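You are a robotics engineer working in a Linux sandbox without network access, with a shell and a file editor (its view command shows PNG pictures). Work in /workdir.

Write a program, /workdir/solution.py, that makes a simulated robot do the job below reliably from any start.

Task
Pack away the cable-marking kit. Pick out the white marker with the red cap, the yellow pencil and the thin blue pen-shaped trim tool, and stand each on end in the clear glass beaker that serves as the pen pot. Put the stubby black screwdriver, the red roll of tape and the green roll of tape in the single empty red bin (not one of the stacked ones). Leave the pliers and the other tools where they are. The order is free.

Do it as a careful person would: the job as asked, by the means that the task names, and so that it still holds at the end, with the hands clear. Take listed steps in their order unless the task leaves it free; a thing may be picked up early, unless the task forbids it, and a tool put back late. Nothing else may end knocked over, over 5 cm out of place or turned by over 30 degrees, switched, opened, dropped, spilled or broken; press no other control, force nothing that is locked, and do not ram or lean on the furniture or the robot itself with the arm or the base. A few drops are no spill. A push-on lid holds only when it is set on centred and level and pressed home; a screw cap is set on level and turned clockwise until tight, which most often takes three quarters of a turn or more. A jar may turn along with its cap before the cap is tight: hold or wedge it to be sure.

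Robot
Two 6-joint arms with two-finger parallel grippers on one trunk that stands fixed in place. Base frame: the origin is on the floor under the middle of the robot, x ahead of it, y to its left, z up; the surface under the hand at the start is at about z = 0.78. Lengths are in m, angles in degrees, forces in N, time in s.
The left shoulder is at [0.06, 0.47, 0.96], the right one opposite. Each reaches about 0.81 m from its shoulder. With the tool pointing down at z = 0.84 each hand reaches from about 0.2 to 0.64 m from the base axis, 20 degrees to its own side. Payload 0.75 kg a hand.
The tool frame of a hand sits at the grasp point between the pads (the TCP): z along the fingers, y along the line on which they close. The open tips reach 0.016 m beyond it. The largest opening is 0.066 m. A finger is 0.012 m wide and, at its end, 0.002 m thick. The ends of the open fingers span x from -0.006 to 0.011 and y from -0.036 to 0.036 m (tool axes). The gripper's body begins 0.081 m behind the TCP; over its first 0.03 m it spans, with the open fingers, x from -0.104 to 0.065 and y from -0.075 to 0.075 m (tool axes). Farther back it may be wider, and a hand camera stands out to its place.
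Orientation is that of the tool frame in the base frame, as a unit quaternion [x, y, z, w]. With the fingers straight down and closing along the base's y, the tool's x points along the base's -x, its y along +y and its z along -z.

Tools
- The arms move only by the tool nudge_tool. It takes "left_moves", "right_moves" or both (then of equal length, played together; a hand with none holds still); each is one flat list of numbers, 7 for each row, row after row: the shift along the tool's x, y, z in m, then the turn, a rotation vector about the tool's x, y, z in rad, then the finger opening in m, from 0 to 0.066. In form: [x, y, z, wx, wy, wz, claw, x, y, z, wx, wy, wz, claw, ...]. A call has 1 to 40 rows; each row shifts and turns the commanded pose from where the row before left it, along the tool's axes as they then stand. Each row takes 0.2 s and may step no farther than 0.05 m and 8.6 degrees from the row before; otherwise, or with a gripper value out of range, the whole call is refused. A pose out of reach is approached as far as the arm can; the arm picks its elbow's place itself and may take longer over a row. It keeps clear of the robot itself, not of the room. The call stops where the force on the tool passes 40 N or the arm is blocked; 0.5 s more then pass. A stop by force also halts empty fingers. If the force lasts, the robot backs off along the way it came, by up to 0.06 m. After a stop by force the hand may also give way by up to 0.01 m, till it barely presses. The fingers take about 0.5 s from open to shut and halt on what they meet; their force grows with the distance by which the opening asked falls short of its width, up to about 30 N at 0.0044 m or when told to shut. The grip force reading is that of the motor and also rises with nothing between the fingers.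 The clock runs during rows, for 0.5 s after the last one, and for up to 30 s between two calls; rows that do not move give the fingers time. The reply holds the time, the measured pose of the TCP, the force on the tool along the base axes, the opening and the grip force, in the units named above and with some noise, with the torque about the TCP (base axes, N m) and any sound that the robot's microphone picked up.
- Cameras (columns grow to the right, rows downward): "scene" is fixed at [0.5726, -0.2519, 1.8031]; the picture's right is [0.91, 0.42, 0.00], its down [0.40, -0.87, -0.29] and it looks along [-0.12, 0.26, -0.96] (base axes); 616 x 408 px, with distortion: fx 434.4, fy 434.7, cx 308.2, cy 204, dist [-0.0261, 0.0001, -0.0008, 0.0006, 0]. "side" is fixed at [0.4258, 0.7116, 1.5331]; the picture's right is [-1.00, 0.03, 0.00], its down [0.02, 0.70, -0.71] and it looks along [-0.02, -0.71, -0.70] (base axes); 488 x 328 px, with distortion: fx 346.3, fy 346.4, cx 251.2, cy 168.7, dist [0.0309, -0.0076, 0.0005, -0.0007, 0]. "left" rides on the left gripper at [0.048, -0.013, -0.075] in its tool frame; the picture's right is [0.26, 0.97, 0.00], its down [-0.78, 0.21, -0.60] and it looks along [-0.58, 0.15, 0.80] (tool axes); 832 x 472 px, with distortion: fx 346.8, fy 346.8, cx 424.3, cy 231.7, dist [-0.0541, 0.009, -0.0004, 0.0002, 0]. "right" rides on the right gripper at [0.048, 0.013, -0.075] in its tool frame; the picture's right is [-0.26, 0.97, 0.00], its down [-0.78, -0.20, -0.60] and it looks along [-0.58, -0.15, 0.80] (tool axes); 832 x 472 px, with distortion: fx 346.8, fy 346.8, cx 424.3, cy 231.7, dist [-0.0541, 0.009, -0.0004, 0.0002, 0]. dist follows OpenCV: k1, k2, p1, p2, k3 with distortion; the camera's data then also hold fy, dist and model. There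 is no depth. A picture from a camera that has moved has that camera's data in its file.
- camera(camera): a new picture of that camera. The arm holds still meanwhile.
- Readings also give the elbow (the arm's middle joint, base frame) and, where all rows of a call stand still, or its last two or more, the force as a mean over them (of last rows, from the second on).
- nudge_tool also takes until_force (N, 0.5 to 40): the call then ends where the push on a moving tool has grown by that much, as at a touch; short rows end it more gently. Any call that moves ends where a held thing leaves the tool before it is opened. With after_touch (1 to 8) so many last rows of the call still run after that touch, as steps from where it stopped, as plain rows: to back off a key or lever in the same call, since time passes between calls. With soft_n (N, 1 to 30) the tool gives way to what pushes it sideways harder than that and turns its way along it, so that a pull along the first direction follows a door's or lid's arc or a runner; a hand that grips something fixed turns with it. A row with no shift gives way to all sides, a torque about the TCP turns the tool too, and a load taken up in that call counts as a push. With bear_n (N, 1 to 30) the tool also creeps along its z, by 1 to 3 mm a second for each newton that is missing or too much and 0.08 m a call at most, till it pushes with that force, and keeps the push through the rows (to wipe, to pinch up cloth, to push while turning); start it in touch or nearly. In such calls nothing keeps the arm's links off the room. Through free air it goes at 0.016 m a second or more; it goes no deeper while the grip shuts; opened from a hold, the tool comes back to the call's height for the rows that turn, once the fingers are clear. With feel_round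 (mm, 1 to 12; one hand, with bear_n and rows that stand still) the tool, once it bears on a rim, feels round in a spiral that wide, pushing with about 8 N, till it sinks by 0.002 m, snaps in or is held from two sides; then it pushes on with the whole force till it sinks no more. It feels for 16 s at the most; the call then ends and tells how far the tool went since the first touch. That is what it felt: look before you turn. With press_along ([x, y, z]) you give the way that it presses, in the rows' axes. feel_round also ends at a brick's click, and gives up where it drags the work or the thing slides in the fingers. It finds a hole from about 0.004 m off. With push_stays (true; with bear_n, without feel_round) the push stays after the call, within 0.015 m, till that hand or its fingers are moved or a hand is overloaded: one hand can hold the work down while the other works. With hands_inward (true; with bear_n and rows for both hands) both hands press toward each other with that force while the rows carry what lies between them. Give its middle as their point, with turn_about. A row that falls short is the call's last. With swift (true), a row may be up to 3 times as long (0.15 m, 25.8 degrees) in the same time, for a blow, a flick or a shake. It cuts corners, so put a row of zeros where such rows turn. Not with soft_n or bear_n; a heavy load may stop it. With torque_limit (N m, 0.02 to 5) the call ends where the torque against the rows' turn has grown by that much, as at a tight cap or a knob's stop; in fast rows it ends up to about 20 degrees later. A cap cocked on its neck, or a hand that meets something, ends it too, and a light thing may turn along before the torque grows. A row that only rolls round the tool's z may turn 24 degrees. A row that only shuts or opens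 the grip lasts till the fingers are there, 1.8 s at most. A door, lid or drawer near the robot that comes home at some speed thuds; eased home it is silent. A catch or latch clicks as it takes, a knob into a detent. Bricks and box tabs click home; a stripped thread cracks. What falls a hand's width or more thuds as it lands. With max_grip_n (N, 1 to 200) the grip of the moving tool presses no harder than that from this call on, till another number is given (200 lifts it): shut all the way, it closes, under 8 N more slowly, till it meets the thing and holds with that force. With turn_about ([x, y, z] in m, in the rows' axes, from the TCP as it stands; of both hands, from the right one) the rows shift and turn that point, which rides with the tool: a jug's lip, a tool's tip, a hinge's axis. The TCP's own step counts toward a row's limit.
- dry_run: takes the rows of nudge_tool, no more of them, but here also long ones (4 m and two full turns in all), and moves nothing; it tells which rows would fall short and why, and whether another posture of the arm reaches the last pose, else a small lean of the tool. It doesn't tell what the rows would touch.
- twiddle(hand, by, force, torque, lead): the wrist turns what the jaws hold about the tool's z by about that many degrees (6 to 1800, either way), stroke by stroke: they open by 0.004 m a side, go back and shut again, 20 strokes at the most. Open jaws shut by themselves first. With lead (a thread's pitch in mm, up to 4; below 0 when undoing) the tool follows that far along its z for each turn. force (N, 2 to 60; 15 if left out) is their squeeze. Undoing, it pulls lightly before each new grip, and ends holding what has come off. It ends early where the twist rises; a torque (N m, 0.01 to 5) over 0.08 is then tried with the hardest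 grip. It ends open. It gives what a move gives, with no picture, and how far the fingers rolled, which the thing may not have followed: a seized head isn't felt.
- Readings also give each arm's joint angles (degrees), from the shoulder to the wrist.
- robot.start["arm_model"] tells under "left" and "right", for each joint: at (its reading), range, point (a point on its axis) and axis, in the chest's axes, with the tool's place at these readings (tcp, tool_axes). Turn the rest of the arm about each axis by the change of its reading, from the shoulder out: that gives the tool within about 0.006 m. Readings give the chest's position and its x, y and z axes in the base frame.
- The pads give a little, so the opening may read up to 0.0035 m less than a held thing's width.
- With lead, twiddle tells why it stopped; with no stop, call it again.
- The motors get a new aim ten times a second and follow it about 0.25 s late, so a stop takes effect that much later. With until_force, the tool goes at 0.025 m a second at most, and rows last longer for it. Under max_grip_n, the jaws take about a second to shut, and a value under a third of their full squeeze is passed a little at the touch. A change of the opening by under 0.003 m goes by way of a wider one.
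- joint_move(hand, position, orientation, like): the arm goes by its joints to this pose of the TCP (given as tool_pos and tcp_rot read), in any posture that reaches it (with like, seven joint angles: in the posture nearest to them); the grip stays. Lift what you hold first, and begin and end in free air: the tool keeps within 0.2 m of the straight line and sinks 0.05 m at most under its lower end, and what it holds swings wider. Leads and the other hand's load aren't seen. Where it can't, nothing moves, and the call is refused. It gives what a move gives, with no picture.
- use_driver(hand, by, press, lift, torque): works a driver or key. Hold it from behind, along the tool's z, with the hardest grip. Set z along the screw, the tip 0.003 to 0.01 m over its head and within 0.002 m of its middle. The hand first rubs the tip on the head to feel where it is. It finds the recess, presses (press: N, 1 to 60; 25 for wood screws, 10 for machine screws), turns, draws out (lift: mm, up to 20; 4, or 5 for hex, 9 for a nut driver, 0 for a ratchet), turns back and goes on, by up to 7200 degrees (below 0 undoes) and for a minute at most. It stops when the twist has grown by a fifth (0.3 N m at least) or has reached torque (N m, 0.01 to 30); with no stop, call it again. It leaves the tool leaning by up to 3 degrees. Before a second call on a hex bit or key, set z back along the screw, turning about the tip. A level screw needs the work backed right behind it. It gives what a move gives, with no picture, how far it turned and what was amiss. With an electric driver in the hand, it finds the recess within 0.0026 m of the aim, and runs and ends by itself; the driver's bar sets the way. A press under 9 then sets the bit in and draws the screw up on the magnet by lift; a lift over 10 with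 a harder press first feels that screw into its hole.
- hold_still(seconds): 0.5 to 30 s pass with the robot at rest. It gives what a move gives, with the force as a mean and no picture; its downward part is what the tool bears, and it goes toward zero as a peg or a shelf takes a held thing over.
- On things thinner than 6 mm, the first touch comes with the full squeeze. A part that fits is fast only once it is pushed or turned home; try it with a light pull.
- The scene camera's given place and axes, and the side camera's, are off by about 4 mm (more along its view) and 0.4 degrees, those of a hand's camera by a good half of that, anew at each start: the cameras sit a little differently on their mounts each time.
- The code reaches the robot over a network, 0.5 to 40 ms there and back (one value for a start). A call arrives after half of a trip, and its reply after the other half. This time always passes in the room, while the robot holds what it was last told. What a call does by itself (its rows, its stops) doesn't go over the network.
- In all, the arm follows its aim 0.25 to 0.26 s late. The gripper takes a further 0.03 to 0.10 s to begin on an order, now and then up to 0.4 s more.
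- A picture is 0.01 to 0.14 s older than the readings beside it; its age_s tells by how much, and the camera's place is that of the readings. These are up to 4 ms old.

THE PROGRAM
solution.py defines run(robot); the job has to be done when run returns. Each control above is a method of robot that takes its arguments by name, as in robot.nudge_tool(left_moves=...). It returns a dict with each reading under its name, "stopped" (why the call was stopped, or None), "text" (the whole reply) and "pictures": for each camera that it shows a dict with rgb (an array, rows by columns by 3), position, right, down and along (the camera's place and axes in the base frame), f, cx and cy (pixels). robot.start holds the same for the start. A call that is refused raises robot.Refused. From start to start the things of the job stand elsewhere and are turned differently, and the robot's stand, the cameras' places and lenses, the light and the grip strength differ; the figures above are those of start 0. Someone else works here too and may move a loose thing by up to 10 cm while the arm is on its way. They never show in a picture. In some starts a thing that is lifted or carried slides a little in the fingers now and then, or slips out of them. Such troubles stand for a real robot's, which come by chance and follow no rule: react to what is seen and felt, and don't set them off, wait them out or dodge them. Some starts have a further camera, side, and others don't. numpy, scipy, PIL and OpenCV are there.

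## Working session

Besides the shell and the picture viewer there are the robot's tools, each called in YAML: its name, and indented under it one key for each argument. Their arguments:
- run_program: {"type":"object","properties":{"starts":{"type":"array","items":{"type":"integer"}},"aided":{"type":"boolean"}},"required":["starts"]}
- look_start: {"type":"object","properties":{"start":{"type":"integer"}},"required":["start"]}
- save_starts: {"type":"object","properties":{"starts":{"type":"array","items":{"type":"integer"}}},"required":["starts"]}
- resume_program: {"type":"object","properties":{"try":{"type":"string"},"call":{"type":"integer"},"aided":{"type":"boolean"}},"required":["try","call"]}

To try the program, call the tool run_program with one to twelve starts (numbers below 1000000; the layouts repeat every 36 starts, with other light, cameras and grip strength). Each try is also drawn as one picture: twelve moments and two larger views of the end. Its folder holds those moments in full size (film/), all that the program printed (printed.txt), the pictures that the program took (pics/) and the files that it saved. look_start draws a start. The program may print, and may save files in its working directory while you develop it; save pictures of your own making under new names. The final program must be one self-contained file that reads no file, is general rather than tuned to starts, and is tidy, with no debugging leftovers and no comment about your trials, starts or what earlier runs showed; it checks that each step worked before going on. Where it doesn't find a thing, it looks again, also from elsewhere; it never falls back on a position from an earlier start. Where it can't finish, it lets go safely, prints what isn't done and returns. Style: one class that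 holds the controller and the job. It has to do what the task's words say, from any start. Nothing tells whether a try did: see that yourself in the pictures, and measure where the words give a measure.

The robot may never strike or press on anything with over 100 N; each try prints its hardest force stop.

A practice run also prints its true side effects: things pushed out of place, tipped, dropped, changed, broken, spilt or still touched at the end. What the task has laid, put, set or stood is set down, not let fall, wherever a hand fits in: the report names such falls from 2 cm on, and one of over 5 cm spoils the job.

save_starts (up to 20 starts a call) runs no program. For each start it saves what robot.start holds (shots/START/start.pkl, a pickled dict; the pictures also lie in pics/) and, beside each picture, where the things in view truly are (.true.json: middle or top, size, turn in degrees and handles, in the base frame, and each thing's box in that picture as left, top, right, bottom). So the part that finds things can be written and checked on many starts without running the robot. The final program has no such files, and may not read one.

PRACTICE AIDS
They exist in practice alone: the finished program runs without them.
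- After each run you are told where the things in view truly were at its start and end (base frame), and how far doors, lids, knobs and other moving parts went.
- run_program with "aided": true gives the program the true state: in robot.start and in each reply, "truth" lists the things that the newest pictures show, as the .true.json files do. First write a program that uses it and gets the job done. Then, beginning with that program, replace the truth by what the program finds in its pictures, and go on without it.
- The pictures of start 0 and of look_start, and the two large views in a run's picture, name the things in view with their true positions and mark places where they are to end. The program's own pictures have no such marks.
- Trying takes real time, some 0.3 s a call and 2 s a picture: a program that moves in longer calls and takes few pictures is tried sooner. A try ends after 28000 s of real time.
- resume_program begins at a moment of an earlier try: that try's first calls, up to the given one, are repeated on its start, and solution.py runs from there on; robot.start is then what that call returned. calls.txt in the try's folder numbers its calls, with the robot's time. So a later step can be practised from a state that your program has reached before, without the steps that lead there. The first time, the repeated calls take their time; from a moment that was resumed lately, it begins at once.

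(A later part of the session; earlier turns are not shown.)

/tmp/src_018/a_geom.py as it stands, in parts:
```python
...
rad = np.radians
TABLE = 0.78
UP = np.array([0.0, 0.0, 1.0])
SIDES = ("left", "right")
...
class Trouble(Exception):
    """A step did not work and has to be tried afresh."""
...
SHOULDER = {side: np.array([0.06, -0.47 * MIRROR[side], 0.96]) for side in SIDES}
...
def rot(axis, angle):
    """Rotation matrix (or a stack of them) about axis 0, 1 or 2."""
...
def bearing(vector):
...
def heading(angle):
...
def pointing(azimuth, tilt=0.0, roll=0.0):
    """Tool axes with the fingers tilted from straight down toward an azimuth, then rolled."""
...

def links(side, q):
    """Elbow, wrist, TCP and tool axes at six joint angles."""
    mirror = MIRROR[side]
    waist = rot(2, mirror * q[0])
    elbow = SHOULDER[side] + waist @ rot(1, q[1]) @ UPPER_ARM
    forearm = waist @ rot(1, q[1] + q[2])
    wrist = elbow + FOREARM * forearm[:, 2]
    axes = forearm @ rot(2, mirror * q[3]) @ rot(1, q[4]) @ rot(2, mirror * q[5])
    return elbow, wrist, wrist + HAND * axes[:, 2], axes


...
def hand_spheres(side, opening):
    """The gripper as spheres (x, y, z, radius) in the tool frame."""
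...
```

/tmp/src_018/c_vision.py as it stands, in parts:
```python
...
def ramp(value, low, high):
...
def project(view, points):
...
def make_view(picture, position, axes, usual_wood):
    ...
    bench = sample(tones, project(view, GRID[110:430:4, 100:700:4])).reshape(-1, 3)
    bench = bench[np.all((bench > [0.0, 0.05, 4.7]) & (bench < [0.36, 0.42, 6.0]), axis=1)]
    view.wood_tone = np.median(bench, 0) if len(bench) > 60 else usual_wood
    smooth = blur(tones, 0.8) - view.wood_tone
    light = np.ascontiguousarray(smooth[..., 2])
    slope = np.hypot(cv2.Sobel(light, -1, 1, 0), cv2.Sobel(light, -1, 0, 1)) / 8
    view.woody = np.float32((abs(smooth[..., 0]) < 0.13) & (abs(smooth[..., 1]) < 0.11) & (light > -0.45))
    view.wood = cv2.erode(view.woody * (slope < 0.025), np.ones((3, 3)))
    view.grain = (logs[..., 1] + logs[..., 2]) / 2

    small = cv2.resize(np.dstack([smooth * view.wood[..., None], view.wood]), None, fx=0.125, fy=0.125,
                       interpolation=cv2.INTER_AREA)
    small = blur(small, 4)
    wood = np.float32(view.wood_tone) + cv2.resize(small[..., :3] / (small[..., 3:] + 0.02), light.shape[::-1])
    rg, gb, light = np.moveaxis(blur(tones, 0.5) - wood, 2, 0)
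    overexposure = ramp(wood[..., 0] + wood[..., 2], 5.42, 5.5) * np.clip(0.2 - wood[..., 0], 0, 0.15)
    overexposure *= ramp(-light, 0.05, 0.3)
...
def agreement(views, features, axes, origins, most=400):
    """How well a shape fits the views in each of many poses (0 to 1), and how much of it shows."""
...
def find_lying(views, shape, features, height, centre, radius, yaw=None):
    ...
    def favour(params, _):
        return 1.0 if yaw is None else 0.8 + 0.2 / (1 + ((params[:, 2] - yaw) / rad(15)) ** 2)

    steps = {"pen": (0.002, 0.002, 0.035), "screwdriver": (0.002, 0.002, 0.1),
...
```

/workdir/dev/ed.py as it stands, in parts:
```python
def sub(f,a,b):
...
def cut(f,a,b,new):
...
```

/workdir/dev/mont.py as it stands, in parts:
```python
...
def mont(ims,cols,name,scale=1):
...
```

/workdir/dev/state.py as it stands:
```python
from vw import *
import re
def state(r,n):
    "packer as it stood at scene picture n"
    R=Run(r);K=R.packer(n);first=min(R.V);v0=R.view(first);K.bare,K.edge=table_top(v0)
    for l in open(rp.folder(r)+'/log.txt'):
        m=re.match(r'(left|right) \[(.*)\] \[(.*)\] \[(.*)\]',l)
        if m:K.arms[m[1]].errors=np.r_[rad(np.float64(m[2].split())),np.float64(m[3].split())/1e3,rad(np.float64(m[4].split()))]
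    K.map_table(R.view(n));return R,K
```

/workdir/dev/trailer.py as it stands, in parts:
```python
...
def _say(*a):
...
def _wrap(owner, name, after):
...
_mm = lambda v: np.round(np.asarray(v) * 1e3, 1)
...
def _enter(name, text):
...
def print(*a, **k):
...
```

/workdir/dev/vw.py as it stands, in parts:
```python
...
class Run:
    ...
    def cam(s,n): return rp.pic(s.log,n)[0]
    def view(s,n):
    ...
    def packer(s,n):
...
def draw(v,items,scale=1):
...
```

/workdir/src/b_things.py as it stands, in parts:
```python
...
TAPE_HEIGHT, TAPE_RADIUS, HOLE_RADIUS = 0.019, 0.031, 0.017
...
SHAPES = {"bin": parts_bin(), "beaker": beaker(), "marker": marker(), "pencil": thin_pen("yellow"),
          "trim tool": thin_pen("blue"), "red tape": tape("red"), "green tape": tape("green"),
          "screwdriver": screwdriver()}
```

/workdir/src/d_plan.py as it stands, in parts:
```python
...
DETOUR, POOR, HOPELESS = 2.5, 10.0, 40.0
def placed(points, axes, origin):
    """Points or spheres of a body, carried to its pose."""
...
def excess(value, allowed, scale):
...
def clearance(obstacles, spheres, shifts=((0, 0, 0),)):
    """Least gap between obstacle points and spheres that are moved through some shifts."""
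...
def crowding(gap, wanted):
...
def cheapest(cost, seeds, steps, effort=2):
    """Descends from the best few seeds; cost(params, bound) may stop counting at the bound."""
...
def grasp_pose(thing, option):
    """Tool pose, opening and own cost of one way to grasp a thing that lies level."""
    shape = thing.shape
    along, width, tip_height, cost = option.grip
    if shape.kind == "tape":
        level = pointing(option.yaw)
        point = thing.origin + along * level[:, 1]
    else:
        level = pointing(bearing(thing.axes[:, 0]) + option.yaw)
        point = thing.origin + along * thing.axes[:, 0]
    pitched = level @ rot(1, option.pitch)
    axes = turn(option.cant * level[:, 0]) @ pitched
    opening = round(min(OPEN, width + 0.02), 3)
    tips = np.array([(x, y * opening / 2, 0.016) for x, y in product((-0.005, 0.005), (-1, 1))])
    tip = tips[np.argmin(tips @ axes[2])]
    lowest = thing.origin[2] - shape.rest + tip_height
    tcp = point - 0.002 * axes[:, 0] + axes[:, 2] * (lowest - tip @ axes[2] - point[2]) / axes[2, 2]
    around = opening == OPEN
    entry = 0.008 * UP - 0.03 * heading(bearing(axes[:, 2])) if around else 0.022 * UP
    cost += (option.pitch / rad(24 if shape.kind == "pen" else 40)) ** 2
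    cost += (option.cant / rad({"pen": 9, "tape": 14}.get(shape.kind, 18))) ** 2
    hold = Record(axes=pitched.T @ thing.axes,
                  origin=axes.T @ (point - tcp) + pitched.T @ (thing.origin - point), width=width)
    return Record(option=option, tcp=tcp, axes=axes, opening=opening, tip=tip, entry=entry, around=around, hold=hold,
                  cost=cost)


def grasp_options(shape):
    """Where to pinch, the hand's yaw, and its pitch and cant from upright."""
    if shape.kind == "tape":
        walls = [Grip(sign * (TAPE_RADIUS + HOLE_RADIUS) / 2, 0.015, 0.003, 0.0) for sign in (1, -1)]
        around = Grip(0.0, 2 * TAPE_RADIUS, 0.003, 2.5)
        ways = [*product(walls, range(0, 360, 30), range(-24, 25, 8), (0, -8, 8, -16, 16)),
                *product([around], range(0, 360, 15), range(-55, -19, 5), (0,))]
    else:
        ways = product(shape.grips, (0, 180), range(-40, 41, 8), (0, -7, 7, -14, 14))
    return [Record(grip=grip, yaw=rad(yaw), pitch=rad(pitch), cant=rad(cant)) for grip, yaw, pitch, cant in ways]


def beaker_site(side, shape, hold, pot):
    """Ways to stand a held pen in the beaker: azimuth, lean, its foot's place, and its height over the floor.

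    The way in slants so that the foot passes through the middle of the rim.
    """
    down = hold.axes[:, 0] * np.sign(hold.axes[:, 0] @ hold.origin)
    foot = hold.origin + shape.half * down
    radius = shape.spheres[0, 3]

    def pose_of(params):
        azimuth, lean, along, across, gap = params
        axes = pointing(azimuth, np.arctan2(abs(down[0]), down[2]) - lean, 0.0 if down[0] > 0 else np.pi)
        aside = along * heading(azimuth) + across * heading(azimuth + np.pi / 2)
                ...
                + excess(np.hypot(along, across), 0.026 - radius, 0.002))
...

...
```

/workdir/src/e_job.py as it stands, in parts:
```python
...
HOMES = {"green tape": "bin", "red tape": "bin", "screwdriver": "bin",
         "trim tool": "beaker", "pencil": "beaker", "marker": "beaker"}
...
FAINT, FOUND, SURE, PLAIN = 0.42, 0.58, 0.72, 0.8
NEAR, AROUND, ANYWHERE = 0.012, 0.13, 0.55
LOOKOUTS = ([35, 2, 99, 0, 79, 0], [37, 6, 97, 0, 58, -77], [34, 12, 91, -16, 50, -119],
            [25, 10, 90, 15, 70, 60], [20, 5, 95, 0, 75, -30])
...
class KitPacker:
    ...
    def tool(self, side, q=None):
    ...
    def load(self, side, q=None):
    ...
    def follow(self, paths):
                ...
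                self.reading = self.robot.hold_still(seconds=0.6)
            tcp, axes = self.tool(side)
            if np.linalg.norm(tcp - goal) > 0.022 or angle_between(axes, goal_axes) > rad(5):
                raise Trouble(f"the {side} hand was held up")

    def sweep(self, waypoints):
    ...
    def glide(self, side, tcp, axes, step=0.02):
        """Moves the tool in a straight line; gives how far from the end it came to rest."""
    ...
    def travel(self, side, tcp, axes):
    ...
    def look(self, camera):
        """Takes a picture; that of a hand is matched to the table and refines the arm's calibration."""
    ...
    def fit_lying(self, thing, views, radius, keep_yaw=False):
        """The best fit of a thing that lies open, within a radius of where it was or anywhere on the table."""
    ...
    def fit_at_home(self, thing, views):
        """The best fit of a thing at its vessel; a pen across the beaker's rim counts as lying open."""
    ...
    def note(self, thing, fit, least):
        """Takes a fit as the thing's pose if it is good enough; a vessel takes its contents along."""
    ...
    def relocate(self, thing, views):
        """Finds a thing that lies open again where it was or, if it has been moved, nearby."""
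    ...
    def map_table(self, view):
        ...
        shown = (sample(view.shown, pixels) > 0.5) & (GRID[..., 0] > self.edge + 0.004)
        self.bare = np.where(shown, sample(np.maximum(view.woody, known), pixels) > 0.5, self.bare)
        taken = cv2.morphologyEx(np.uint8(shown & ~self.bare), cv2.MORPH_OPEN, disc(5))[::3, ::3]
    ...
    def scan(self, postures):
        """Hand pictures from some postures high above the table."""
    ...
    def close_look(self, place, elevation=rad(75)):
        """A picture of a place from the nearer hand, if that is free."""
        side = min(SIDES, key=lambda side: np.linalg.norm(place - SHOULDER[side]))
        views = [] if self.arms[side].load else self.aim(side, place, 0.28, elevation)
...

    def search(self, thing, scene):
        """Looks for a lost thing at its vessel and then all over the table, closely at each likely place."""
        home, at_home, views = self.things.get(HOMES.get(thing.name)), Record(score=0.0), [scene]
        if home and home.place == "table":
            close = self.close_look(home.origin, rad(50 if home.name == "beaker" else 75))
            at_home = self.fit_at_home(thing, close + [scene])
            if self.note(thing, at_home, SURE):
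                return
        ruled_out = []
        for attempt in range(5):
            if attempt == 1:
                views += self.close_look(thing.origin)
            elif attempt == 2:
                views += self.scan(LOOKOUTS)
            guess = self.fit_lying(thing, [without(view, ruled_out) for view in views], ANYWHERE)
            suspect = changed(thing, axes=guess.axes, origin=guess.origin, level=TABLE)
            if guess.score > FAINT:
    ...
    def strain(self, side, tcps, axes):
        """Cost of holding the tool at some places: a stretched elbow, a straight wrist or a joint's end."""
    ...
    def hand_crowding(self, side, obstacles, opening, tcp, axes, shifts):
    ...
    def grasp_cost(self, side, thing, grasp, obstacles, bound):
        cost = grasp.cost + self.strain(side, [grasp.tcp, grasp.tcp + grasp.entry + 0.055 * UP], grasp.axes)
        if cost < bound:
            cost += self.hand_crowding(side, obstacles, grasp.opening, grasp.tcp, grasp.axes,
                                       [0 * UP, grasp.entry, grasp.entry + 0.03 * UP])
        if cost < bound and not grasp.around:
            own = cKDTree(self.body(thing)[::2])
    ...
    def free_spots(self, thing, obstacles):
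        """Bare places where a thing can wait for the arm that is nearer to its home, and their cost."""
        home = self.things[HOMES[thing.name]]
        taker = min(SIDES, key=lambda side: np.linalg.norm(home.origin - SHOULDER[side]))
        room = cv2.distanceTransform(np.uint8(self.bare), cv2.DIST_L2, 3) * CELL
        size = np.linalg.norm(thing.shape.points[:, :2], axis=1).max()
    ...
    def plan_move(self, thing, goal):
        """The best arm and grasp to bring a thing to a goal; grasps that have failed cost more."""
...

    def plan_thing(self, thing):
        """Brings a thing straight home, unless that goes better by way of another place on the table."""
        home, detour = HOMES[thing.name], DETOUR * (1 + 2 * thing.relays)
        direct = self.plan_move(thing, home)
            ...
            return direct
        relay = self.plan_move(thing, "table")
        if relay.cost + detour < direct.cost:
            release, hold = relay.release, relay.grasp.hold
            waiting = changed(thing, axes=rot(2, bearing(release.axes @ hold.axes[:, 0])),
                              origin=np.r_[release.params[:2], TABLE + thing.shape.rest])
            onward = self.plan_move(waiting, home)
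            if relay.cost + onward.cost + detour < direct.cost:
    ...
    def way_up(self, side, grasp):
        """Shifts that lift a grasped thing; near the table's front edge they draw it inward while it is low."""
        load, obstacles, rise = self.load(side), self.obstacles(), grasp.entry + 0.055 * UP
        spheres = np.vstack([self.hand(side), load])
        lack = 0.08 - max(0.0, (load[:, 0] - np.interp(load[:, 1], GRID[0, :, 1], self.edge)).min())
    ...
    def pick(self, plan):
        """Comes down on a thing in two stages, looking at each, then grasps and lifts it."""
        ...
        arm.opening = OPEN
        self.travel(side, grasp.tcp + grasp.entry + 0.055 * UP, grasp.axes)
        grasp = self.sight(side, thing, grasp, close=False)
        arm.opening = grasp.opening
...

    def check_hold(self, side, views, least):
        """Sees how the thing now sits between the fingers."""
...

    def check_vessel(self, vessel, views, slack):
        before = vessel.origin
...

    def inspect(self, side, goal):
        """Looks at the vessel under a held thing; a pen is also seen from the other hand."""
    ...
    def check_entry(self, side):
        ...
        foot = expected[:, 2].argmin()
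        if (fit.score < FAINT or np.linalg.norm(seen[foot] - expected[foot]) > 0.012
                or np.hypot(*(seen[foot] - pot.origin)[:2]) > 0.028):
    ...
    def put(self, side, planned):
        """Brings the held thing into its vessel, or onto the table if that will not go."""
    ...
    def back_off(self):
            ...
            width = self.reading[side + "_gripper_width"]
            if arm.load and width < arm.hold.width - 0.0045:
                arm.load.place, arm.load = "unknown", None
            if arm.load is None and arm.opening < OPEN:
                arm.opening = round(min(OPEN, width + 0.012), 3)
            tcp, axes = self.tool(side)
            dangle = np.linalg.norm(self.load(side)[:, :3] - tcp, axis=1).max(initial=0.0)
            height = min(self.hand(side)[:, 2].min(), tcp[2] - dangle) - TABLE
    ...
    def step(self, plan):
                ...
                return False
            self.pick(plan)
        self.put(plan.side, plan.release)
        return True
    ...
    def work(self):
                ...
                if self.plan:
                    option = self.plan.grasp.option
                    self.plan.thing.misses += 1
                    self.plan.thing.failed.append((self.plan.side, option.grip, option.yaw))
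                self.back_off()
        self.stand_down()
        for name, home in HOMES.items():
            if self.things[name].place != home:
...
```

```bash
cd /workdir; grep -h "PRINT trying" runs/01[5-9]*/log.txt | sed 's/stopped in row [0-9]*//' | cut -c1-100 | sort | uniq -c | sort -rn; for d in runs/01[5-9]*; do grep -B1 "not where it was" $d/log.txt | grep table | awk -v d=$d '{print d, $0}' | cut -c6-110; done | awk '$0!~/start155/' ; head -c 1500 dev/t5.py; echo ------; head -c 1500 dev/t6.py; echo -----; cat dev/ed.py
```

```text
     11 PRINT trying again: the pencil is not where it was
      8 PRINT trying again: the trim tool is not where it was
      7 PRINT trying again: the red tape is not where it was
      7 PRINT trying again: the green tape is not where it was
      7 PRINT trying again:  (right hand): the held thing left the tool; the commanded pose is now the measu
      5 PRINT trying again: the screwdriver is not where it was
      5 PRINT trying again:  (left hand): the held thing left the tool; the commanded pose is now the measur
      4 PRINT trying again: the bin is not where it was
      3 PRINT trying again: the pencil is not between the fingers
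      3 PRINT trying again: the marker has not gone in as planned
      3 PRINT trying again:  (left hand): the force on the tool passed its limit at 40 N (the readings are f
      2 PRINT trying again: the trim tool is not between the fingers
      2 PRINT trying again: the screwdriver is not between the fingers
      1 PRINT trying again: the green tape met something on the way down
      1 PRINT trying again: the green tape is not between the fingers
      1 PRINT trying again: the fingers met something at the screwdriver
      1 PRINT trying again:  (right hand): the force on the tool passed its limit at 40 N (the readings are 
015_start34    table green tape table 1 0.012 True 0.52 sh 0.96 [678.5 235.3 789.5] yaw 0 err [ 59 -20   
015_start72    table red tape table 1 0.012 True 0.36 sh 0.86 [ 529.  -298.5  789.5] yaw 0 err [-48 -49  
015_start73    table red tape table 1 0.012 True 0.46 sh 0.70 [ 473.3 -334.   789.5] yaw 0 err [ 17 -66  
015_start75    table green tape table 1 0.012 True 0.43 sh 0.89 [569.8 231.2 789.5] yaw 0 err [ 82 -34   
015_start75    table pencil table 1 0.012 True 0.90 sh 0.42 [278. 156. 783.] yaw 20 err [-45 -21   0] til
015_start76    table trim tool table 1 0.012 True 0.20 sh 0.39 [438.8  64.  783. ] yaw 43 err [-39 -62   
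015_start77    table green tape table 1 0.012 True 0.49 sh 0.86 [580.7 136.3 789.5] yaw 0 err [63 36  0] 
015_start77    table pencil table 1 0.012 True 0.89 sh 0.50 [264.2 169.5 783. ] yaw 2 err [-21  -4   0] t
015_start79    table red tape table 1 0.012 True 0.21 sh 0.90 [ 516.8 -295.5  789.5] yaw 0 err [39 80  0]
016_start118    table red tape table 1 0.012 True 0.20 sh 0.90 [ 551.  -323.5  789.5] yaw 0  0.0s
016_start118    table pencil table 1 0.012 True 0.90 sh 0.52 [270.1 168.6 783. ] yaw -143  0.2s
016_start119    table screwdriver table 1 0.012 True 0.87 sh 0.70 [ 543.6 -192.4  796.5] yaw -171  0.1s
016_start119    table pencil table 1 0.012 True 0.90 sh 0.82 [382.9 296.4 783. ] yaw -170  0.1s
016_start120    table bin table 2 0.13 0.68 sh 0.62 [ 470.5 -206.   780. ] yaw 108  0.3s
016_start121    table pencil table 1 0.012 False 0.91 sh 0.60 [293.5  75.  783. ] yaw 27  0.4s
016_start127    table screwdriver table 1 0.012 True 0.83 sh 0.63 [ 375.5 -365.7  796.5] yaw 116  0.1s
017_start119    table green tape table 1 0.012 True 0.37 sh 0.80 [652.5 221.2 789.5] yaw 0  0.0s
017_start121    table pencil table 1 0.012 False 0.92 sh 0.61 [299.6  75.  783. ] yaw 32  0.3s
017_start123    table red tape table 1 0.012 True 0.45 sh 0.89 [ 463.5 -273.7  789.5] yaw 0  0.1s
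017_start128    table trim tool table 1 0.012 True 0.90 sh 0.53 [260.2 161.1 783. ] yaw 179  0.2s
017_start130    table screwdriver table 1 0.012 True 0.09 sh 0.31 [ 354.7 -368.2  796.5] yaw -24  0.1s
017_start130    table trim tool table 1 0.012 False 0.92 sh 0.59 [307.5  44.8 783. ] yaw -167  0.4s
017_start132    table trim tool table 1 0.012 False 0.95 sh 0.67 [261.4  23.3 783. ] yaw -37  0.4s
017_start133    table trim tool table 1 0.012 False 0.93 sh 0.66 [266.5  70.9 783. ] yaw 178  0.3s
017_start134    table green tape table 1 0.012 True 0.30 sh 0.91 [581.3 246.5 789.5] yaw 0  0.0s
018_start137    table trim tool table 1 0.012 True 0.20 sh 0.60 [328.5   1.1 783. ] yaw -143  0.2s
018_start139    table pencil table 1 0.012 True 0.90 sh 0.54 [241.3 257.2 783. ] yaw 19  0.2s
018_start141    table red tape table 1 0.012 True 0.50 sh 0.85 [ 533.  -271.7  789.5] yaw 0  0.0s
018_start147    table pencil table 1 0.012 True 0.91 sh 0.43 [265.3 160.7 783. ] yaw 20  0.1s
019_start121    table pencil table 1 0.012 False 0.92 sh 0.61 [297.6  74.  783. ] yaw 32  0.3s
019_start150    table red tape table 1 0.012 True 0.49 sh 0.86 [ 546.2 -312.   789.5] yaw 0  0.1s
019_start154    table trim tool table 1 0.012 False 0.91 sh 0.60 [302.9 125.6 783. ] yaw -8  0.4s
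019_start154    table pencil table 1 0.012 True 0.89 sh 0.38 [295. 186. 783.] yaw -143  0.1s
019_start156    table green tape table 1 0.012 True 0.21 sh 0.92 [636.5 150.2 789.5] yaw 0  0.0s
019_start157    table green tape table 1 0.012 True 0.47 sh 0.47 [622.  148.8 789.5] yaw 0  0.0s
019_start157    table pencil table 1 0.012 True 0.87 sh 0.32 [280.3  46.4 783. ] yaw 22  0.2s
from holds import *
D=pickle.load(open(sys.argv[1],'rb'));o='';last=None
for it in D:
    sh=SHAPES[it[1]]
    if sh.kind!='pen':continue
    K,vs,tcp,axes,hold=unpack(it)
    if it[0]!=last:o+='\n'+it[0][9:];last=it[0]
    f=find_held(vs,sh,tcp,axes,hold);b=K.fit_lying(K.things['beaker'],vs,NEAR,True)
    o+=' | %s %.0f %.0f° a%.1f V%.0f'%(it[1][0],f.score*100,np.degrees(f.params[3]),abs(unit(vs[0].position-tcp+.05*UP)@axes[:,1]),b.score*100)
print(o)
------
from homes import *
D=pickle.load(open(sys.argv[1],'rb'));out='';last=None
for it in D:
    if HOMES[it[1]]!='beaker':continue
    K,vs=unpack(it);ves=K.things['beaker']
    f=K.fit_lying(ves,vs,NEAR,True);K.note(ves,f,.5)
    if it[0]!=last:out+='\n'+it[0][9:];last=it[0]
    out+=' | V%.2f'%f.score
    for n in [it[1]]+[n for n in HOMES if n!=it[1] and HOMES[n]==ves.name]:
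        t=K.things[n];v2=K.beside_vessels(vs,t);t0=time.time()
        f=find_standing(v2,t.shape,ves.origin);dt=time.time()-t0;g=find_lying(v2,t.shape,off_table(t.shape),TABLE+BEAKER_RIM+t.shape.rest,ves.origin,.03)
        out+=(' %s%.0f/%.0f' if t.place==ves.name else ' (%s%.0f/%.0f)')%(n[0],f.score*100,g.score*100)
        if t.place==ves.name:f.place='beaker';K.note(t,f,.5)
print(out,dt)
-----
def sub(f,a,b):
    f='/workdir/src/'+f;s=open(f).read();assert s.count(a)==1,(a,s.count(a));open(f,'w').write(s.replace(a,b))
def cut(f,a,b,new):
    f='/workdir/src/'+f;s=open(f).read();i=s.index(a);j=s.index(b,i) if b else len(s);open(f,'w').write(s[:i]+new+s[j:])
```

```bash
cd /workdir; grep -n -B16 "has not gone in" runs/019_start154/log.txt | grep -E "held|PRINT|release|table beaker" | cut -c1-140; grep -n -A60 "PICK.*marker" runs/019_start154/log.txt | grep -E "PICK|plan" | head
```

```text
292-  release beaker 1.5 [-0.868  0.125 -0.014  0.     0.008] 3.9s
296-   held red 0.84 sh 0.81 [0.  0.9 0. ] swing -1.0
297-   table beaker table 2 0.012 0.81 sh 1.00 [548.2 -26.5 780. ] yaw 0  0.0s
298-  release beaker 1.5 [-0.868  0.125 -0.014  0.     0.008] 3.5s
302-   table beaker table 2 0.012 0.79 sh 1.00 [547.8 -27.  780. ] yaw 0  0.1s
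303-   held red 0.80 sh 0.78 [1.5 1.2 0. ] swing 8.1
304:PRINT trying again: the marker has not gone in as planned
315-  release beaker 1.5 [-0.868  0.125 -0.014  0.     0.008] 3.9s
319-   held red 0.85 sh 0.84 [ 0.2  0.8 -0.2] swing 0.2
320-   table beaker table 2 0.012 0.79 sh 1.00 [548.2 -26.3 780. ] yaw 0  0.0s
321-  release beaker 1.5 [-0.868  0.125 -0.014  0.001  0.008] 3.1s
325-   table beaker table 2 0.012 0.78 sh 1.00 [547.8 -26.8 780. ] yaw 0  0.1s
326-   held red 0.80 sh 0.79 [0.5 0.8 0.3] swing 8.1
327:PRINT trying again: the marker has not gone in as planned
338-  release beaker 1.5 [-0.869  0.125 -0.016  0.     0.007] 3.2s
342-   held red 0.84 sh 0.81 [ 1.5  0.  -0.5] swing 0.1
343-   table beaker table 2 0.012 0.81 sh 1.00 [547.7 -26.8 780. ] yaw 0  0.1s
344-  release beaker 1.5 [-0.87   0.125 -0.015  0.     0.008] 3.9s
348-   table beaker table 2 0.012 0.79 sh 1.00 [547.7 -27.  780. ] yaw 0  0.0s
349-   held red 0.81 sh 0.76 [-0.3  1.   0. ] swing 7.9
350:PRINT trying again: the marker has not gone in as planned
280:PICK t=414 n=157 marker left > beaker
304-PRINT trying again: the marker has not gone in as planned
327-PRINT trying again: the marker has not gone in as planned
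```

```bash
cd /workdir; cat > dev/sights.py <<'E'
from vw import *
import re,os
def cases(pattern):
    "hover and close looks: run, call, thing, keep_yaw, outcome"
    for d in sorted(glob.glob('/workdir/runs/'+pattern)):
        L=open(d+'/log.txt').read().split('\n');n=None
        for i,l in enumerate(L):
            m=re.match(r'\s+grain (\d+)',l)
            if m:n=int(m[1])
            m=re.match(r'\s+table (.+?) table 1 0.012 (True|False) ([\d.]+) sh ([\d.]+)',l)
            if m and L[i-1].startswith('   grain'):yield d.split('/')[-1],n,m[1],m[2]=='True',L[i+1].startswith('PRINT'),float(m[3])
if __name__=='__main__':
    from mont import mont
    ims=[]
    for r,n,name,ky,bad,sc in cases('01[89]*'):
        if bad and sc>.8 and SHAPES[name].kind=='pen' and len(ims)<6:
            R=Run(r);K=R.packer(n);v=R.view(n);t=K.things[name];f=K.fit_lying(t,[v],NEAR,ky)
            v.rgb=np.uint8(v.rgb*(0.5+0.5*v.shown[...,None])+np.array([0,60,0])*(1-v.shown[...,None]))
            ends=np.array([[-.06,0,0],[.06,0,0]]);im=v.rgb.copy()
            for o,c in((t,(0,255,255)),(f,(255,0,255))):
                for u,w in zip(*project(v,placed(ends,o.axes,o.origin))):cv2.circle(im,(int(u),int(w)),7,c,2)
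            a=agreement([v],[p for p in t.shape.features if not(ky and p.hint)],t.axes[None],t.origin[None])
            print(r,n,name,ky,'%.2f'%f.score,(f.origin-t.origin)*1e3,a);ims.append(im)
    mont(ims,2,'/workdir/view/a.png',.8)
E
cd dev; OMP_NUM_THREADS=1 python3 sights.py
```

```text
018_start139 104 pencil True 0.90 [-31.5 -11.8   0. ] (array([0.8]), array([0.5], dtype=float32))
018_start147 126 pencil True 0.91 [-51.1 -19.3   0. ] (array([0.9]), array([0.5], dtype=float32))
019_start121 121 pencil False 0.92 [-45.5 -27.2   0. ] (array([0.7]), array([0.6], dtype=float32))
019_start154 79 trim tool False 0.91 [-53.6   8.2   0. ] (array([0.9]), array([0.6], dtype=float32))
019_start154 121 pencil True 0.89 [-24.6 -18.    0. ] (array([0.9]), array([0.5], dtype=float32))
019_start155 154 trim tool True 0.91 [-8.5 77.8  0. ] (array([0.2]), array([0.6], dtype=float32))
```

View /workdir/view/a.png

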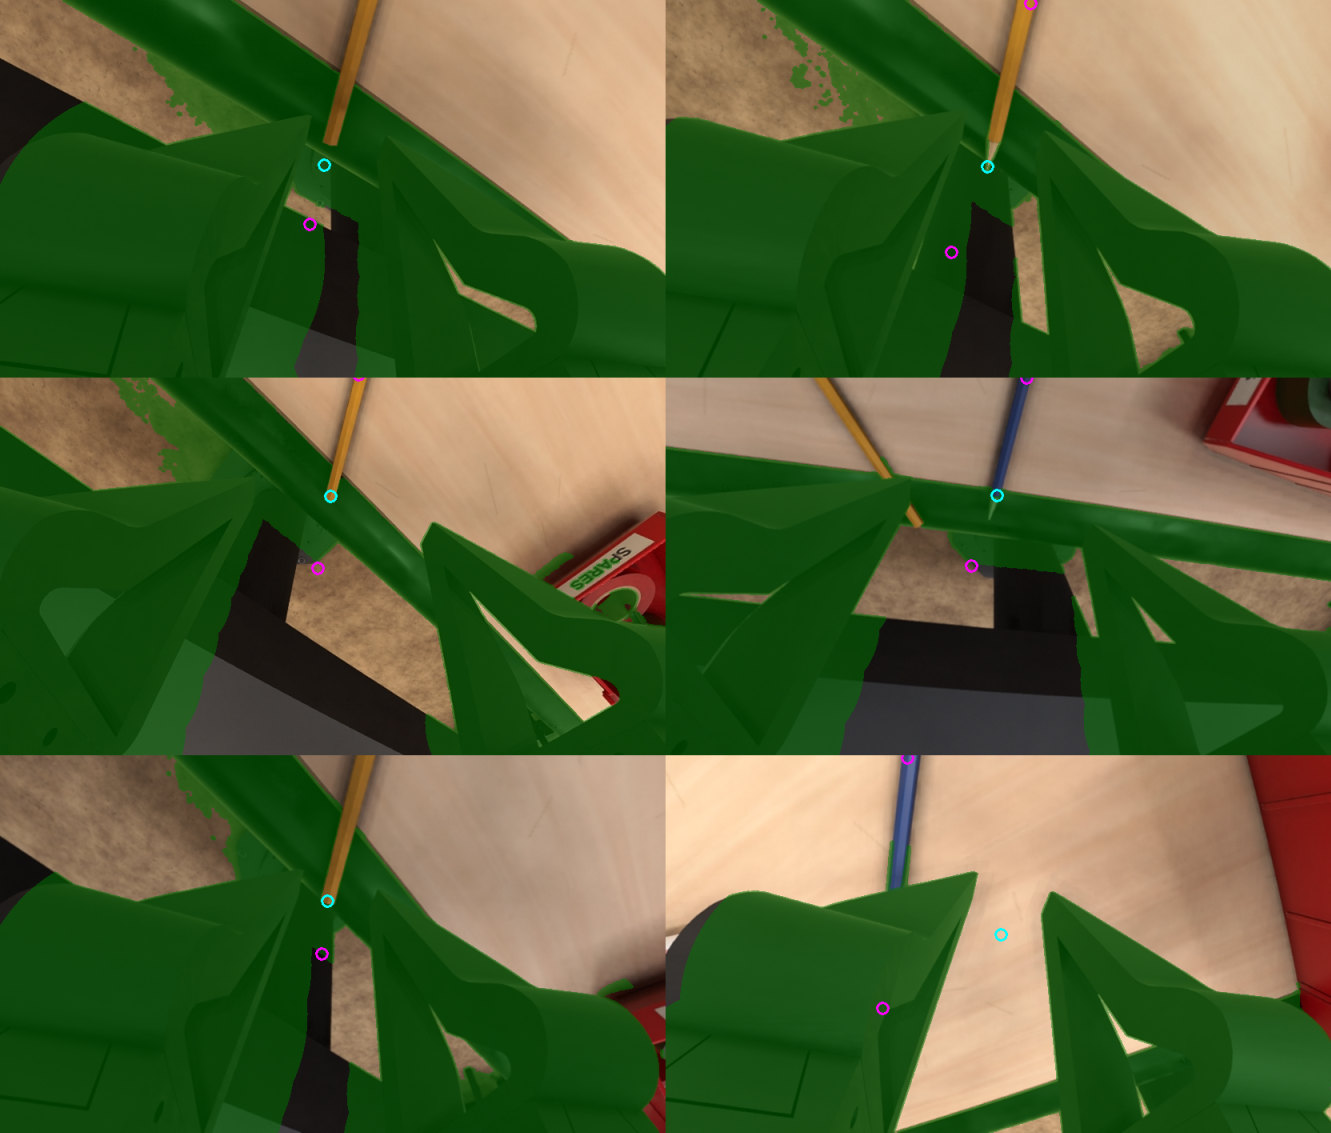

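```bash
cd /workdir; sed -n 292,304p runs/019_start154/log.txt | cut -c1-130; cat > /tmp/e.py <<'E'
import sys;sys.path.insert(0,'/workdir/dev')
from vw import *
from mont import mont
R=Run('019_start154');ns=[n for n in R.V if 160<n<178];print([(n,R.cam(n)) for n in ns])
ims=[]
for n in ns[-4:]:
    v=R.view(n);(tcp,axes),load,hold,op=R.V[n][5]['left']
    if not load:continue
    P=placed(SHAPES[load].spheres[:,:3],axes@hold[0],tcp+axes@hold[1]);s=2 if v.cam!='scene' else 5
    im=draw(v,[(P,(0,255,255))],s);u,w=project(v,P[7:8]);u,w=int(u[0]*s),int(w[0]*s)
    im=cv2.copyMakeBorder(im,300,300,300,300,0)[w:w+600,u:u+600];ims.append(im)
mont(ims,2,'/workdir/view/a.png',.8)
E
cd dev; python3 /tmp/e.py
```

```text
  release beaker 1.5 [-0.868  0.125 -0.014  0.     0.008] 3.9s
   glide 165 l to [ 551.9  -31.  1022.4] off [-0.9 -2.4  1.2] 0.4 deg Fz 2.8 w 0.019 HOLD 
   glide 166 r to [ 465.8 -165.4 1048.2] off [-0.1 -0.4 -0.3] 0.4 deg Fz -6.2 w 0.0654 
   grain 167 False 0.84 shift [-0.7  0.2 -0.3] 0.6s
   held red 0.84 sh 0.81 [0.  0.9 0. ] swing -1.0
   table beaker table 2 0.012 0.81 sh 1.00 [548.2 -26.5 780. ] yaw 0  0.0s
  release beaker 1.5 [-0.868  0.125 -0.014  0.     0.008] 3.5s
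   glide 169 l to [ 550.5  -30.6 1014.5] off [ 0.5 -0.8  0.4] 0.1 deg Fz -0.6 w 0.019 HOLD 
   glide 170 l to [546.3 -25.5 965.1] off [ 0.  -0.6 -0.5] 0.2 deg Fz 5.5 w 0.019 HOLD 
   grain 171 False 0.84 shift [-0.3  0.8  0.2] 0.4s
   table beaker table 2 0.012 0.79 sh 1.00 [547.8 -27.  780. ] yaw 0  0.1s
   held red 0.80 sh 0.78 [1.5 1.2 0. ] swing 8.1
PRINT trying again: the marker has not gone in as planned
[(161, 'left'), (167, 'right'), (168, 'scene'), (171, 'right'), (172, 'scene')]
```

View /workdir/view/a.png

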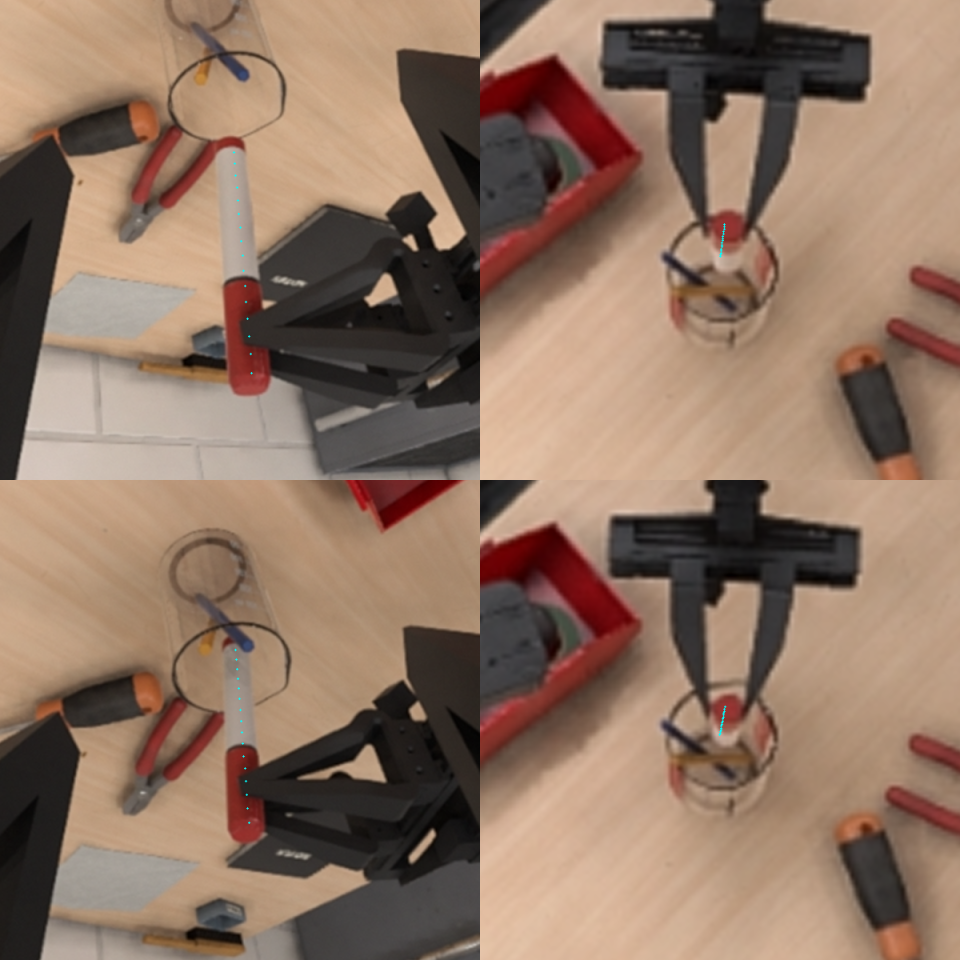

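```bash
cd /workdir; rm -rf /tmp/src_019; cp -r src /tmp/src_019; cat > /tmp/ed1.py <<'E'
import sys;sys.path.insert(0,'/workdir/dev')
from ed import *
# vision
sub('c_vision.py','''        return 1.0 if yaw is None else 0.8 + 0.2 / (1 + ((params[:, 2] - yaw) / rad(15)) ** 2)
''','''        turned = 0.0 if yaw is None else (params[:, 2] - yaw) / rad(15)
        shifted = np.linalg.norm(params[:, :2] - centre[:2], axis=1) / (2 * radius)
        return (0.8 + 0.2 / (1 + turned ** 2)) * (0.88 + 0.12 / (1 + shifted ** 2))
''')
sub('c_vision.py','''    view.grain = (logs''','''    shaded = (smooth[..., 0] > 0) & (smooth[..., 0] < 0.13 + 0.1 * ramp(-light, 0.05, 0.3))
    view.bare = np.maximum(view.woody, shaded & (abs(smooth[..., 1]) < 0.11) & (light > -0.6))
    view.grain = (logs''')
sub('e_job.py','np.maximum(view.woody, known)','np.maximum(view.bare, known)')
sub('e_job.py','expected[foot]) > 0.012','expected[foot]) > 0.018')
# grasps
sub('d_plan.py','''    return Record(option=option, tcp=tcp, axes=axes, opening=opening, tip=tip, entry=entry, around=around, hold=hold,
                  cost=cost)''','''    return Record(option=option, tcp=tcp, axes=axes, opening=opening, tip=tip, around=around, hold=hold, cost=cost,
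                  entry=entry, hover=entry + 0.055 * (UP - axes[:, 2] * [1, 1, 0]), rise=entry + 0.055 * UP)''')
sub('d_plan.py','''        ways = product(shape.grips, (0, 180), range(-40, 41, 8), (0, -7, 7, -14, 14))
''','''        steepest = 35 if shape.kind == "screwdriver" else 14
        ways = product(shape.grips, (0, 180), range(-40, 41, 8), range(-steepest, steepest + 1, 7))
''')
sub('d_plan.py','''def beaker_site(''','''def hook_site(side, tape):
    """Ways to hook the shut fingertips over a tape's near wall: the pull's bearing, and azimuth, tilt and roll."""
    def pose_of(params):
        pull, axes = -0.07 * heading(params[0]), pointing(*params[1:])
        tip = tape.origin + 0.1 * pull + (TAPE_HEIGHT / 2 - 0.005) * UP
        cost = (params[2] / rad(40)) ** 2 + ((params[0] - params[1]) / rad(25)) ** 2
        return Record(tcp=tip - 0.016 * axes[:, 2], axes=axes, pull=pull, hover=0.5 * pull + 0.06 * UP, cost=cost)

    outward = bearing(tape.origin - SHOULDER[side])
    seeds = [(outward + rad(swing), outward + rad(swing / 2), rad(tilt), rad(roll))
             for swing, tilt, roll in product(range(-30, 31, 15), range(20, 61, 8), range(0, 360, 30))]
    return Record(pose_of=pose_of, seeds=seeds, steps=(0.12, 0.12, 0.06, 0.2))


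def beaker_site(''')
sub('e_job.py','''        cost = grasp.cost + self.strain(side, [grasp.tcp, grasp.tcp + grasp.entry + 0.055 * UP], grasp.axes)
        if cost < bound:
            cost += self.hand_crowding(side, obstacles, grasp.opening, grasp.tcp, grasp.axes,
                                       [0 * UP, grasp.entry, grasp.entry + 0.03 * UP])
''','''        shifts = np.array([0 * UP, grasp.rise, grasp.hover])
        cost = grasp.cost + self.strain(side, grasp.tcp + shifts, grasp.axes)
        if cost < bound:
            cost += self.hand_crowding(side, obstacles, grasp.opening, grasp.tcp, grasp.axes,
                                       [0 * UP, grasp.entry, *(shifts[1:] + grasp.entry) / 2])
        if cost < bound:
            shut = placed(hand_spheres(side, grasp.hold.width), grasp.axes, grasp.tcp)
            cost += excess(0.003, clearance(obstacles, shut), 0.0005)
''')
sub('e_job.py','''        load, obstacles, rise = self.load(side), self.obstacles(), grasp.entry + 0.055 * UP
''','''        load, obstacles, rise = self.load(side), self.obstacles(), grasp.rise
''')
sub('e_job.py','''grasp.tcp + grasp.entry + 0.055 * UP, grasp.axes)
        grasp = self.sight''','''grasp.tcp + grasp.hover, grasp.axes)
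        grasp = self.sight''')
# drag
sub('e_job.py','''    def plan_thing(self, thing):
        """Brings a thing straight home, unless that goes better by way of another place on the table."""
''','''    def plan_drag(self, tape):
        """The best way to draw a tape closer that is hard to grasp where it lies."""
        side = nearer_side(tape.origin)
        site, obstacles = hook_site(side, tape), self.obstacles(tape.name)
        spheres = placed(tape.shape.spheres, tape.axes, tape.origin)

        def cost(params, _):
            hook = site.pose_of(params)
            shifts = np.linspace(0 * UP, hook.pull, 6)
            return (hook.cost + self.strain(side, [hook.tcp, hook.tcp + hook.hover, hook.tcp + hook.pull], hook.axes)
                    + self.hand_crowding(side, obstacles, 0.0, hook.tcp, hook.axes, shifts)
                    + crowding(clearance(obstacles, spheres, shifts[2:]), 0.01))

        value, params = cheapest(cost, site.seeds, site.steps, 4)
        return Record(cost=POOR + value, thing=tape, side=side, grasp=None, hook=site.pose_of(params))

    def plan_thing(self, thing):
        """Brings a thing straight home, unless that goes better by way of another place on the table."""
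''')
sub('e_job.py','''        relay = self.plan_move(thing, "table")
''','''        relay = self.plan_move(thing, "table")
        if thing.shape.kind == "tape" and min(direct.cost, relay.cost) > POOR:
            drag = self.plan_drag(thing)
            if drag.cost < min(direct.cost, relay.cost):
                return drag
''')
sub('e_job.py','''    def check_hold(self''','''    def drag(self, plan):
        """Hooks the shut fingertips over a tape's wall and draws it along the table."""
        side, tape, hook = plan.side, plan.thing, plan.hook
        self.arms[side].opening, before = 0.0, tape.origin
        self.travel(side, hook.tcp + hook.hover, hook.axes)
        self.check_place(tape, [self.look(side), self.look("scene")], 0.012)
        start = hook.tcp + tape.origin - before
        tape.relays += 1
        for shift in (0.015 * UP, -0.003 * UP, hook.pull - 0.003 * UP):
            self.glide(side, start + shift, hook.axes, 0.008)
        self.glide(side, start + 0.9 * hook.pull + 0.07 * UP, hook.axes, 0.015)
        tape.origin = tape.origin + hook.pull

    def check_hold(self''')
s=open('/workdir/src/e_job.py').read().replace('check_vessel','check_place');open('/workdir/src/e_job.py','w').write(s)
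cut('e_job.py','    def check_place(self','    def inspect(','''    def check_place(self, thing, views, slack):
        before = thing.origin
        if not self.relocate(thing, views) or np.linalg.norm(thing.origin - before) > slack:
            raise Trouble(f"the {thing.name} is not where it was")

''')
sub('e_job.py','''            self.pick(plan)
        self.put(''','''            if plan.grasp is None:
                self.drag(plan)
                return True
            self.pick(plan)
        self.put(''')
sub('e_job.py','''                    option = self.plan.grasp.option
                    self.plan.thing.misses += 1
                    self.plan.thing.failed.append((self.plan.side, option.grip, option.yaw))
''','''                    self.plan.thing.misses += 1
                if self.plan and self.plan.grasp:
                    option = self.plan.grasp.option
                    self.plan.thing.failed.append((self.plan.side, option.grip, option.yaw))
''')
sub('a_geom.py','''def links(side, q):''','''def nearer_side(place):
    return min(SIDES, key=lambda side: np.linalg.norm(place - SHOULDER[side]))


def links(side, q):''')
sub('e_job.py','side = min(SIDES, key=lambda side: np.linalg.norm(place - SHOULDER[side]))','side = nearer_side(place)')
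sub('e_job.py','''        home = self.things[HOMES[thing.name]]
        taker = min(SIDES, key=lambda side: np.linalg.norm(home.origin - SHOULDER[side]))
''','''        taker = nearer_side(self.things[HOMES[thing.name]].origin)
''')
# search
cut('e_job.py','    def search(self','            guess = self.fit_lying','''    def search(self, thing, scene):
        """Looks for a lost thing where it last was, at its vessel, and closely at each likely place on the table."""
        home, at_home = self.things.get(HOMES.get(thing.name)), Record(score=0.0)
        views = [scene] + self.close_look(thing.origin)
        if self.note(thing, self.fit_lying(thing, views, AROUND), SURE):
            return
        if home and home.place == "table":
            close = self.close_look(home.origin, rad(50 if home.name == "beaker" else 75))
            views, at_home = views + close, self.fit_at_home(thing, close + [scene])
            if self.note(thing, at_home, SURE):
                return
        ruled_out = []
        for attempt in range(5):
            if attempt == 2:
                views += self.scan(LOOKOUTS)
''')
sub('e_job.py','''            if arm.load and width < arm.hold.width - 0.0045:
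                arm.load.place, arm.load = "unknown", None
''','''            tcp, axes = self.tool(side)
            if arm.load and width < arm.hold.width - 0.0045:
                arm.load.place, arm.load.origin, arm.load = "unknown", np.r_[tcp[:2], TABLE], None
''')
sub('e_job.py','''            tcp, axes = self.tool(side)
            dangle =''','''            dangle =''')
E
python3 /tmp/ed1.py; cat >> dev/trailer.py <<'E'
_enter("drag", lambda K, plan: "%s %s" % (plan.thing.name, plan.side))
_wrap(KitPacker, "plan_drag", lambda r, dt, K, tape: _say("  plan drag %.1f" % r.cost, _mm(r.hook.pull), np.round(r.hook.axes[:, 2], 2), "%.1fs" % dt))
E
cat > /tmp/far.py <<'E'
import sys;sys.path.insert(0,'/workdir/dev')
from state import *
from mont import mont
np.set_printoptions(precision=2)
R,K=state('019_start156',44);t=K.things['green tape'];p=K.plan_thing(t);print(p.cost,p.hook)
v=R.view(44);im=draw(v,[(K.clutter[K.clutter[:,2]<.785],(255,0,255)),(placed(hand_spheres('left',0.),p.hook.axes,p.hook.tcp)[:,:3],(0,0,255))],2);cv2.imwrite('/workdir/view/a.png',im[...,::-1])
R,K=state('019_start155',110);t=K.things['screwdriver']
for n in (72,78,100,112,118,121):
    vs=[R.view(n),R.view(70 if n<105 else 110)];t.origin=np.array([.4,-.125,.7965]);t.place='unknown'
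    f=K.fit_lying(t,vs,AROUND);print(n,'%.2f'%f.score,f.origin*1e3,np.degrees(f.params[2]))
t.origin=np.array([.4005,-.1255,.7965]);t.axes=rot(2,rad(-169));t.place='table'
for g in('bin','table'):
    t0=time.time();p=K.plan_move(t,g);print(g,p.cost,p.cost<99 and (p.release.cost,p.grasp.option),time.time()-t0)
E
cd dev; OMP_NUM_THREADS=1 python3 /tmp/far.py
```

```text
14.445883777678105 namespace(tcp=array([0.7 , 0.14, 0.81]), axes=array([[-0.11, -0.75,  0.65],
       [-0.95, -0.11, -0.29],
       [ 0.29, -0.65, -0.7 ]]), pull=array([-0.07,  0.02, -0.  ]), hover=array([-0.03,  0.01,  0.06]), cost=np.float64(1.334186086721719))
72 0.56 [ 373.53 -126.31  796.5 ] 13.582872694534778
78 0.32 [ 385.  -134.5  796.5] 9.973238585210591
100 0.70 [ 377.   -125.24  796.5 ] 9.228393451540523
112 0.55 [ 372.25 -126.31  796.5 ] 12.838027560864708
118 0.72 [ 391.75 -128.03  796.5 ] 166.4744230849783
121 0.69 [ 376.   -124.26  796.5 ] 6.474423084978302
bin 5.276095229317718 (np.float64(1.3978574325912523), namespace(grip=Grip(along=0.052, width=0.006, tip_height=0.003, cost=1.0), yaw=np.float64(0.0), pitch=np.float64(0.2792526803190927), cant=np.float64(0.3665191429188092))) 3.511012315750122
table 3.968240740208299 (np.float64(0.09000294348183283), namespace(grip=Grip(along=0.052, width=0.006, tip_height=0.003, cost=1.0), yaw=np.float64(0.0), pitch=np.float64(0.2792526803190927), cant=np.float64(0.3665191429188092))) 1.8948118686676025
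```

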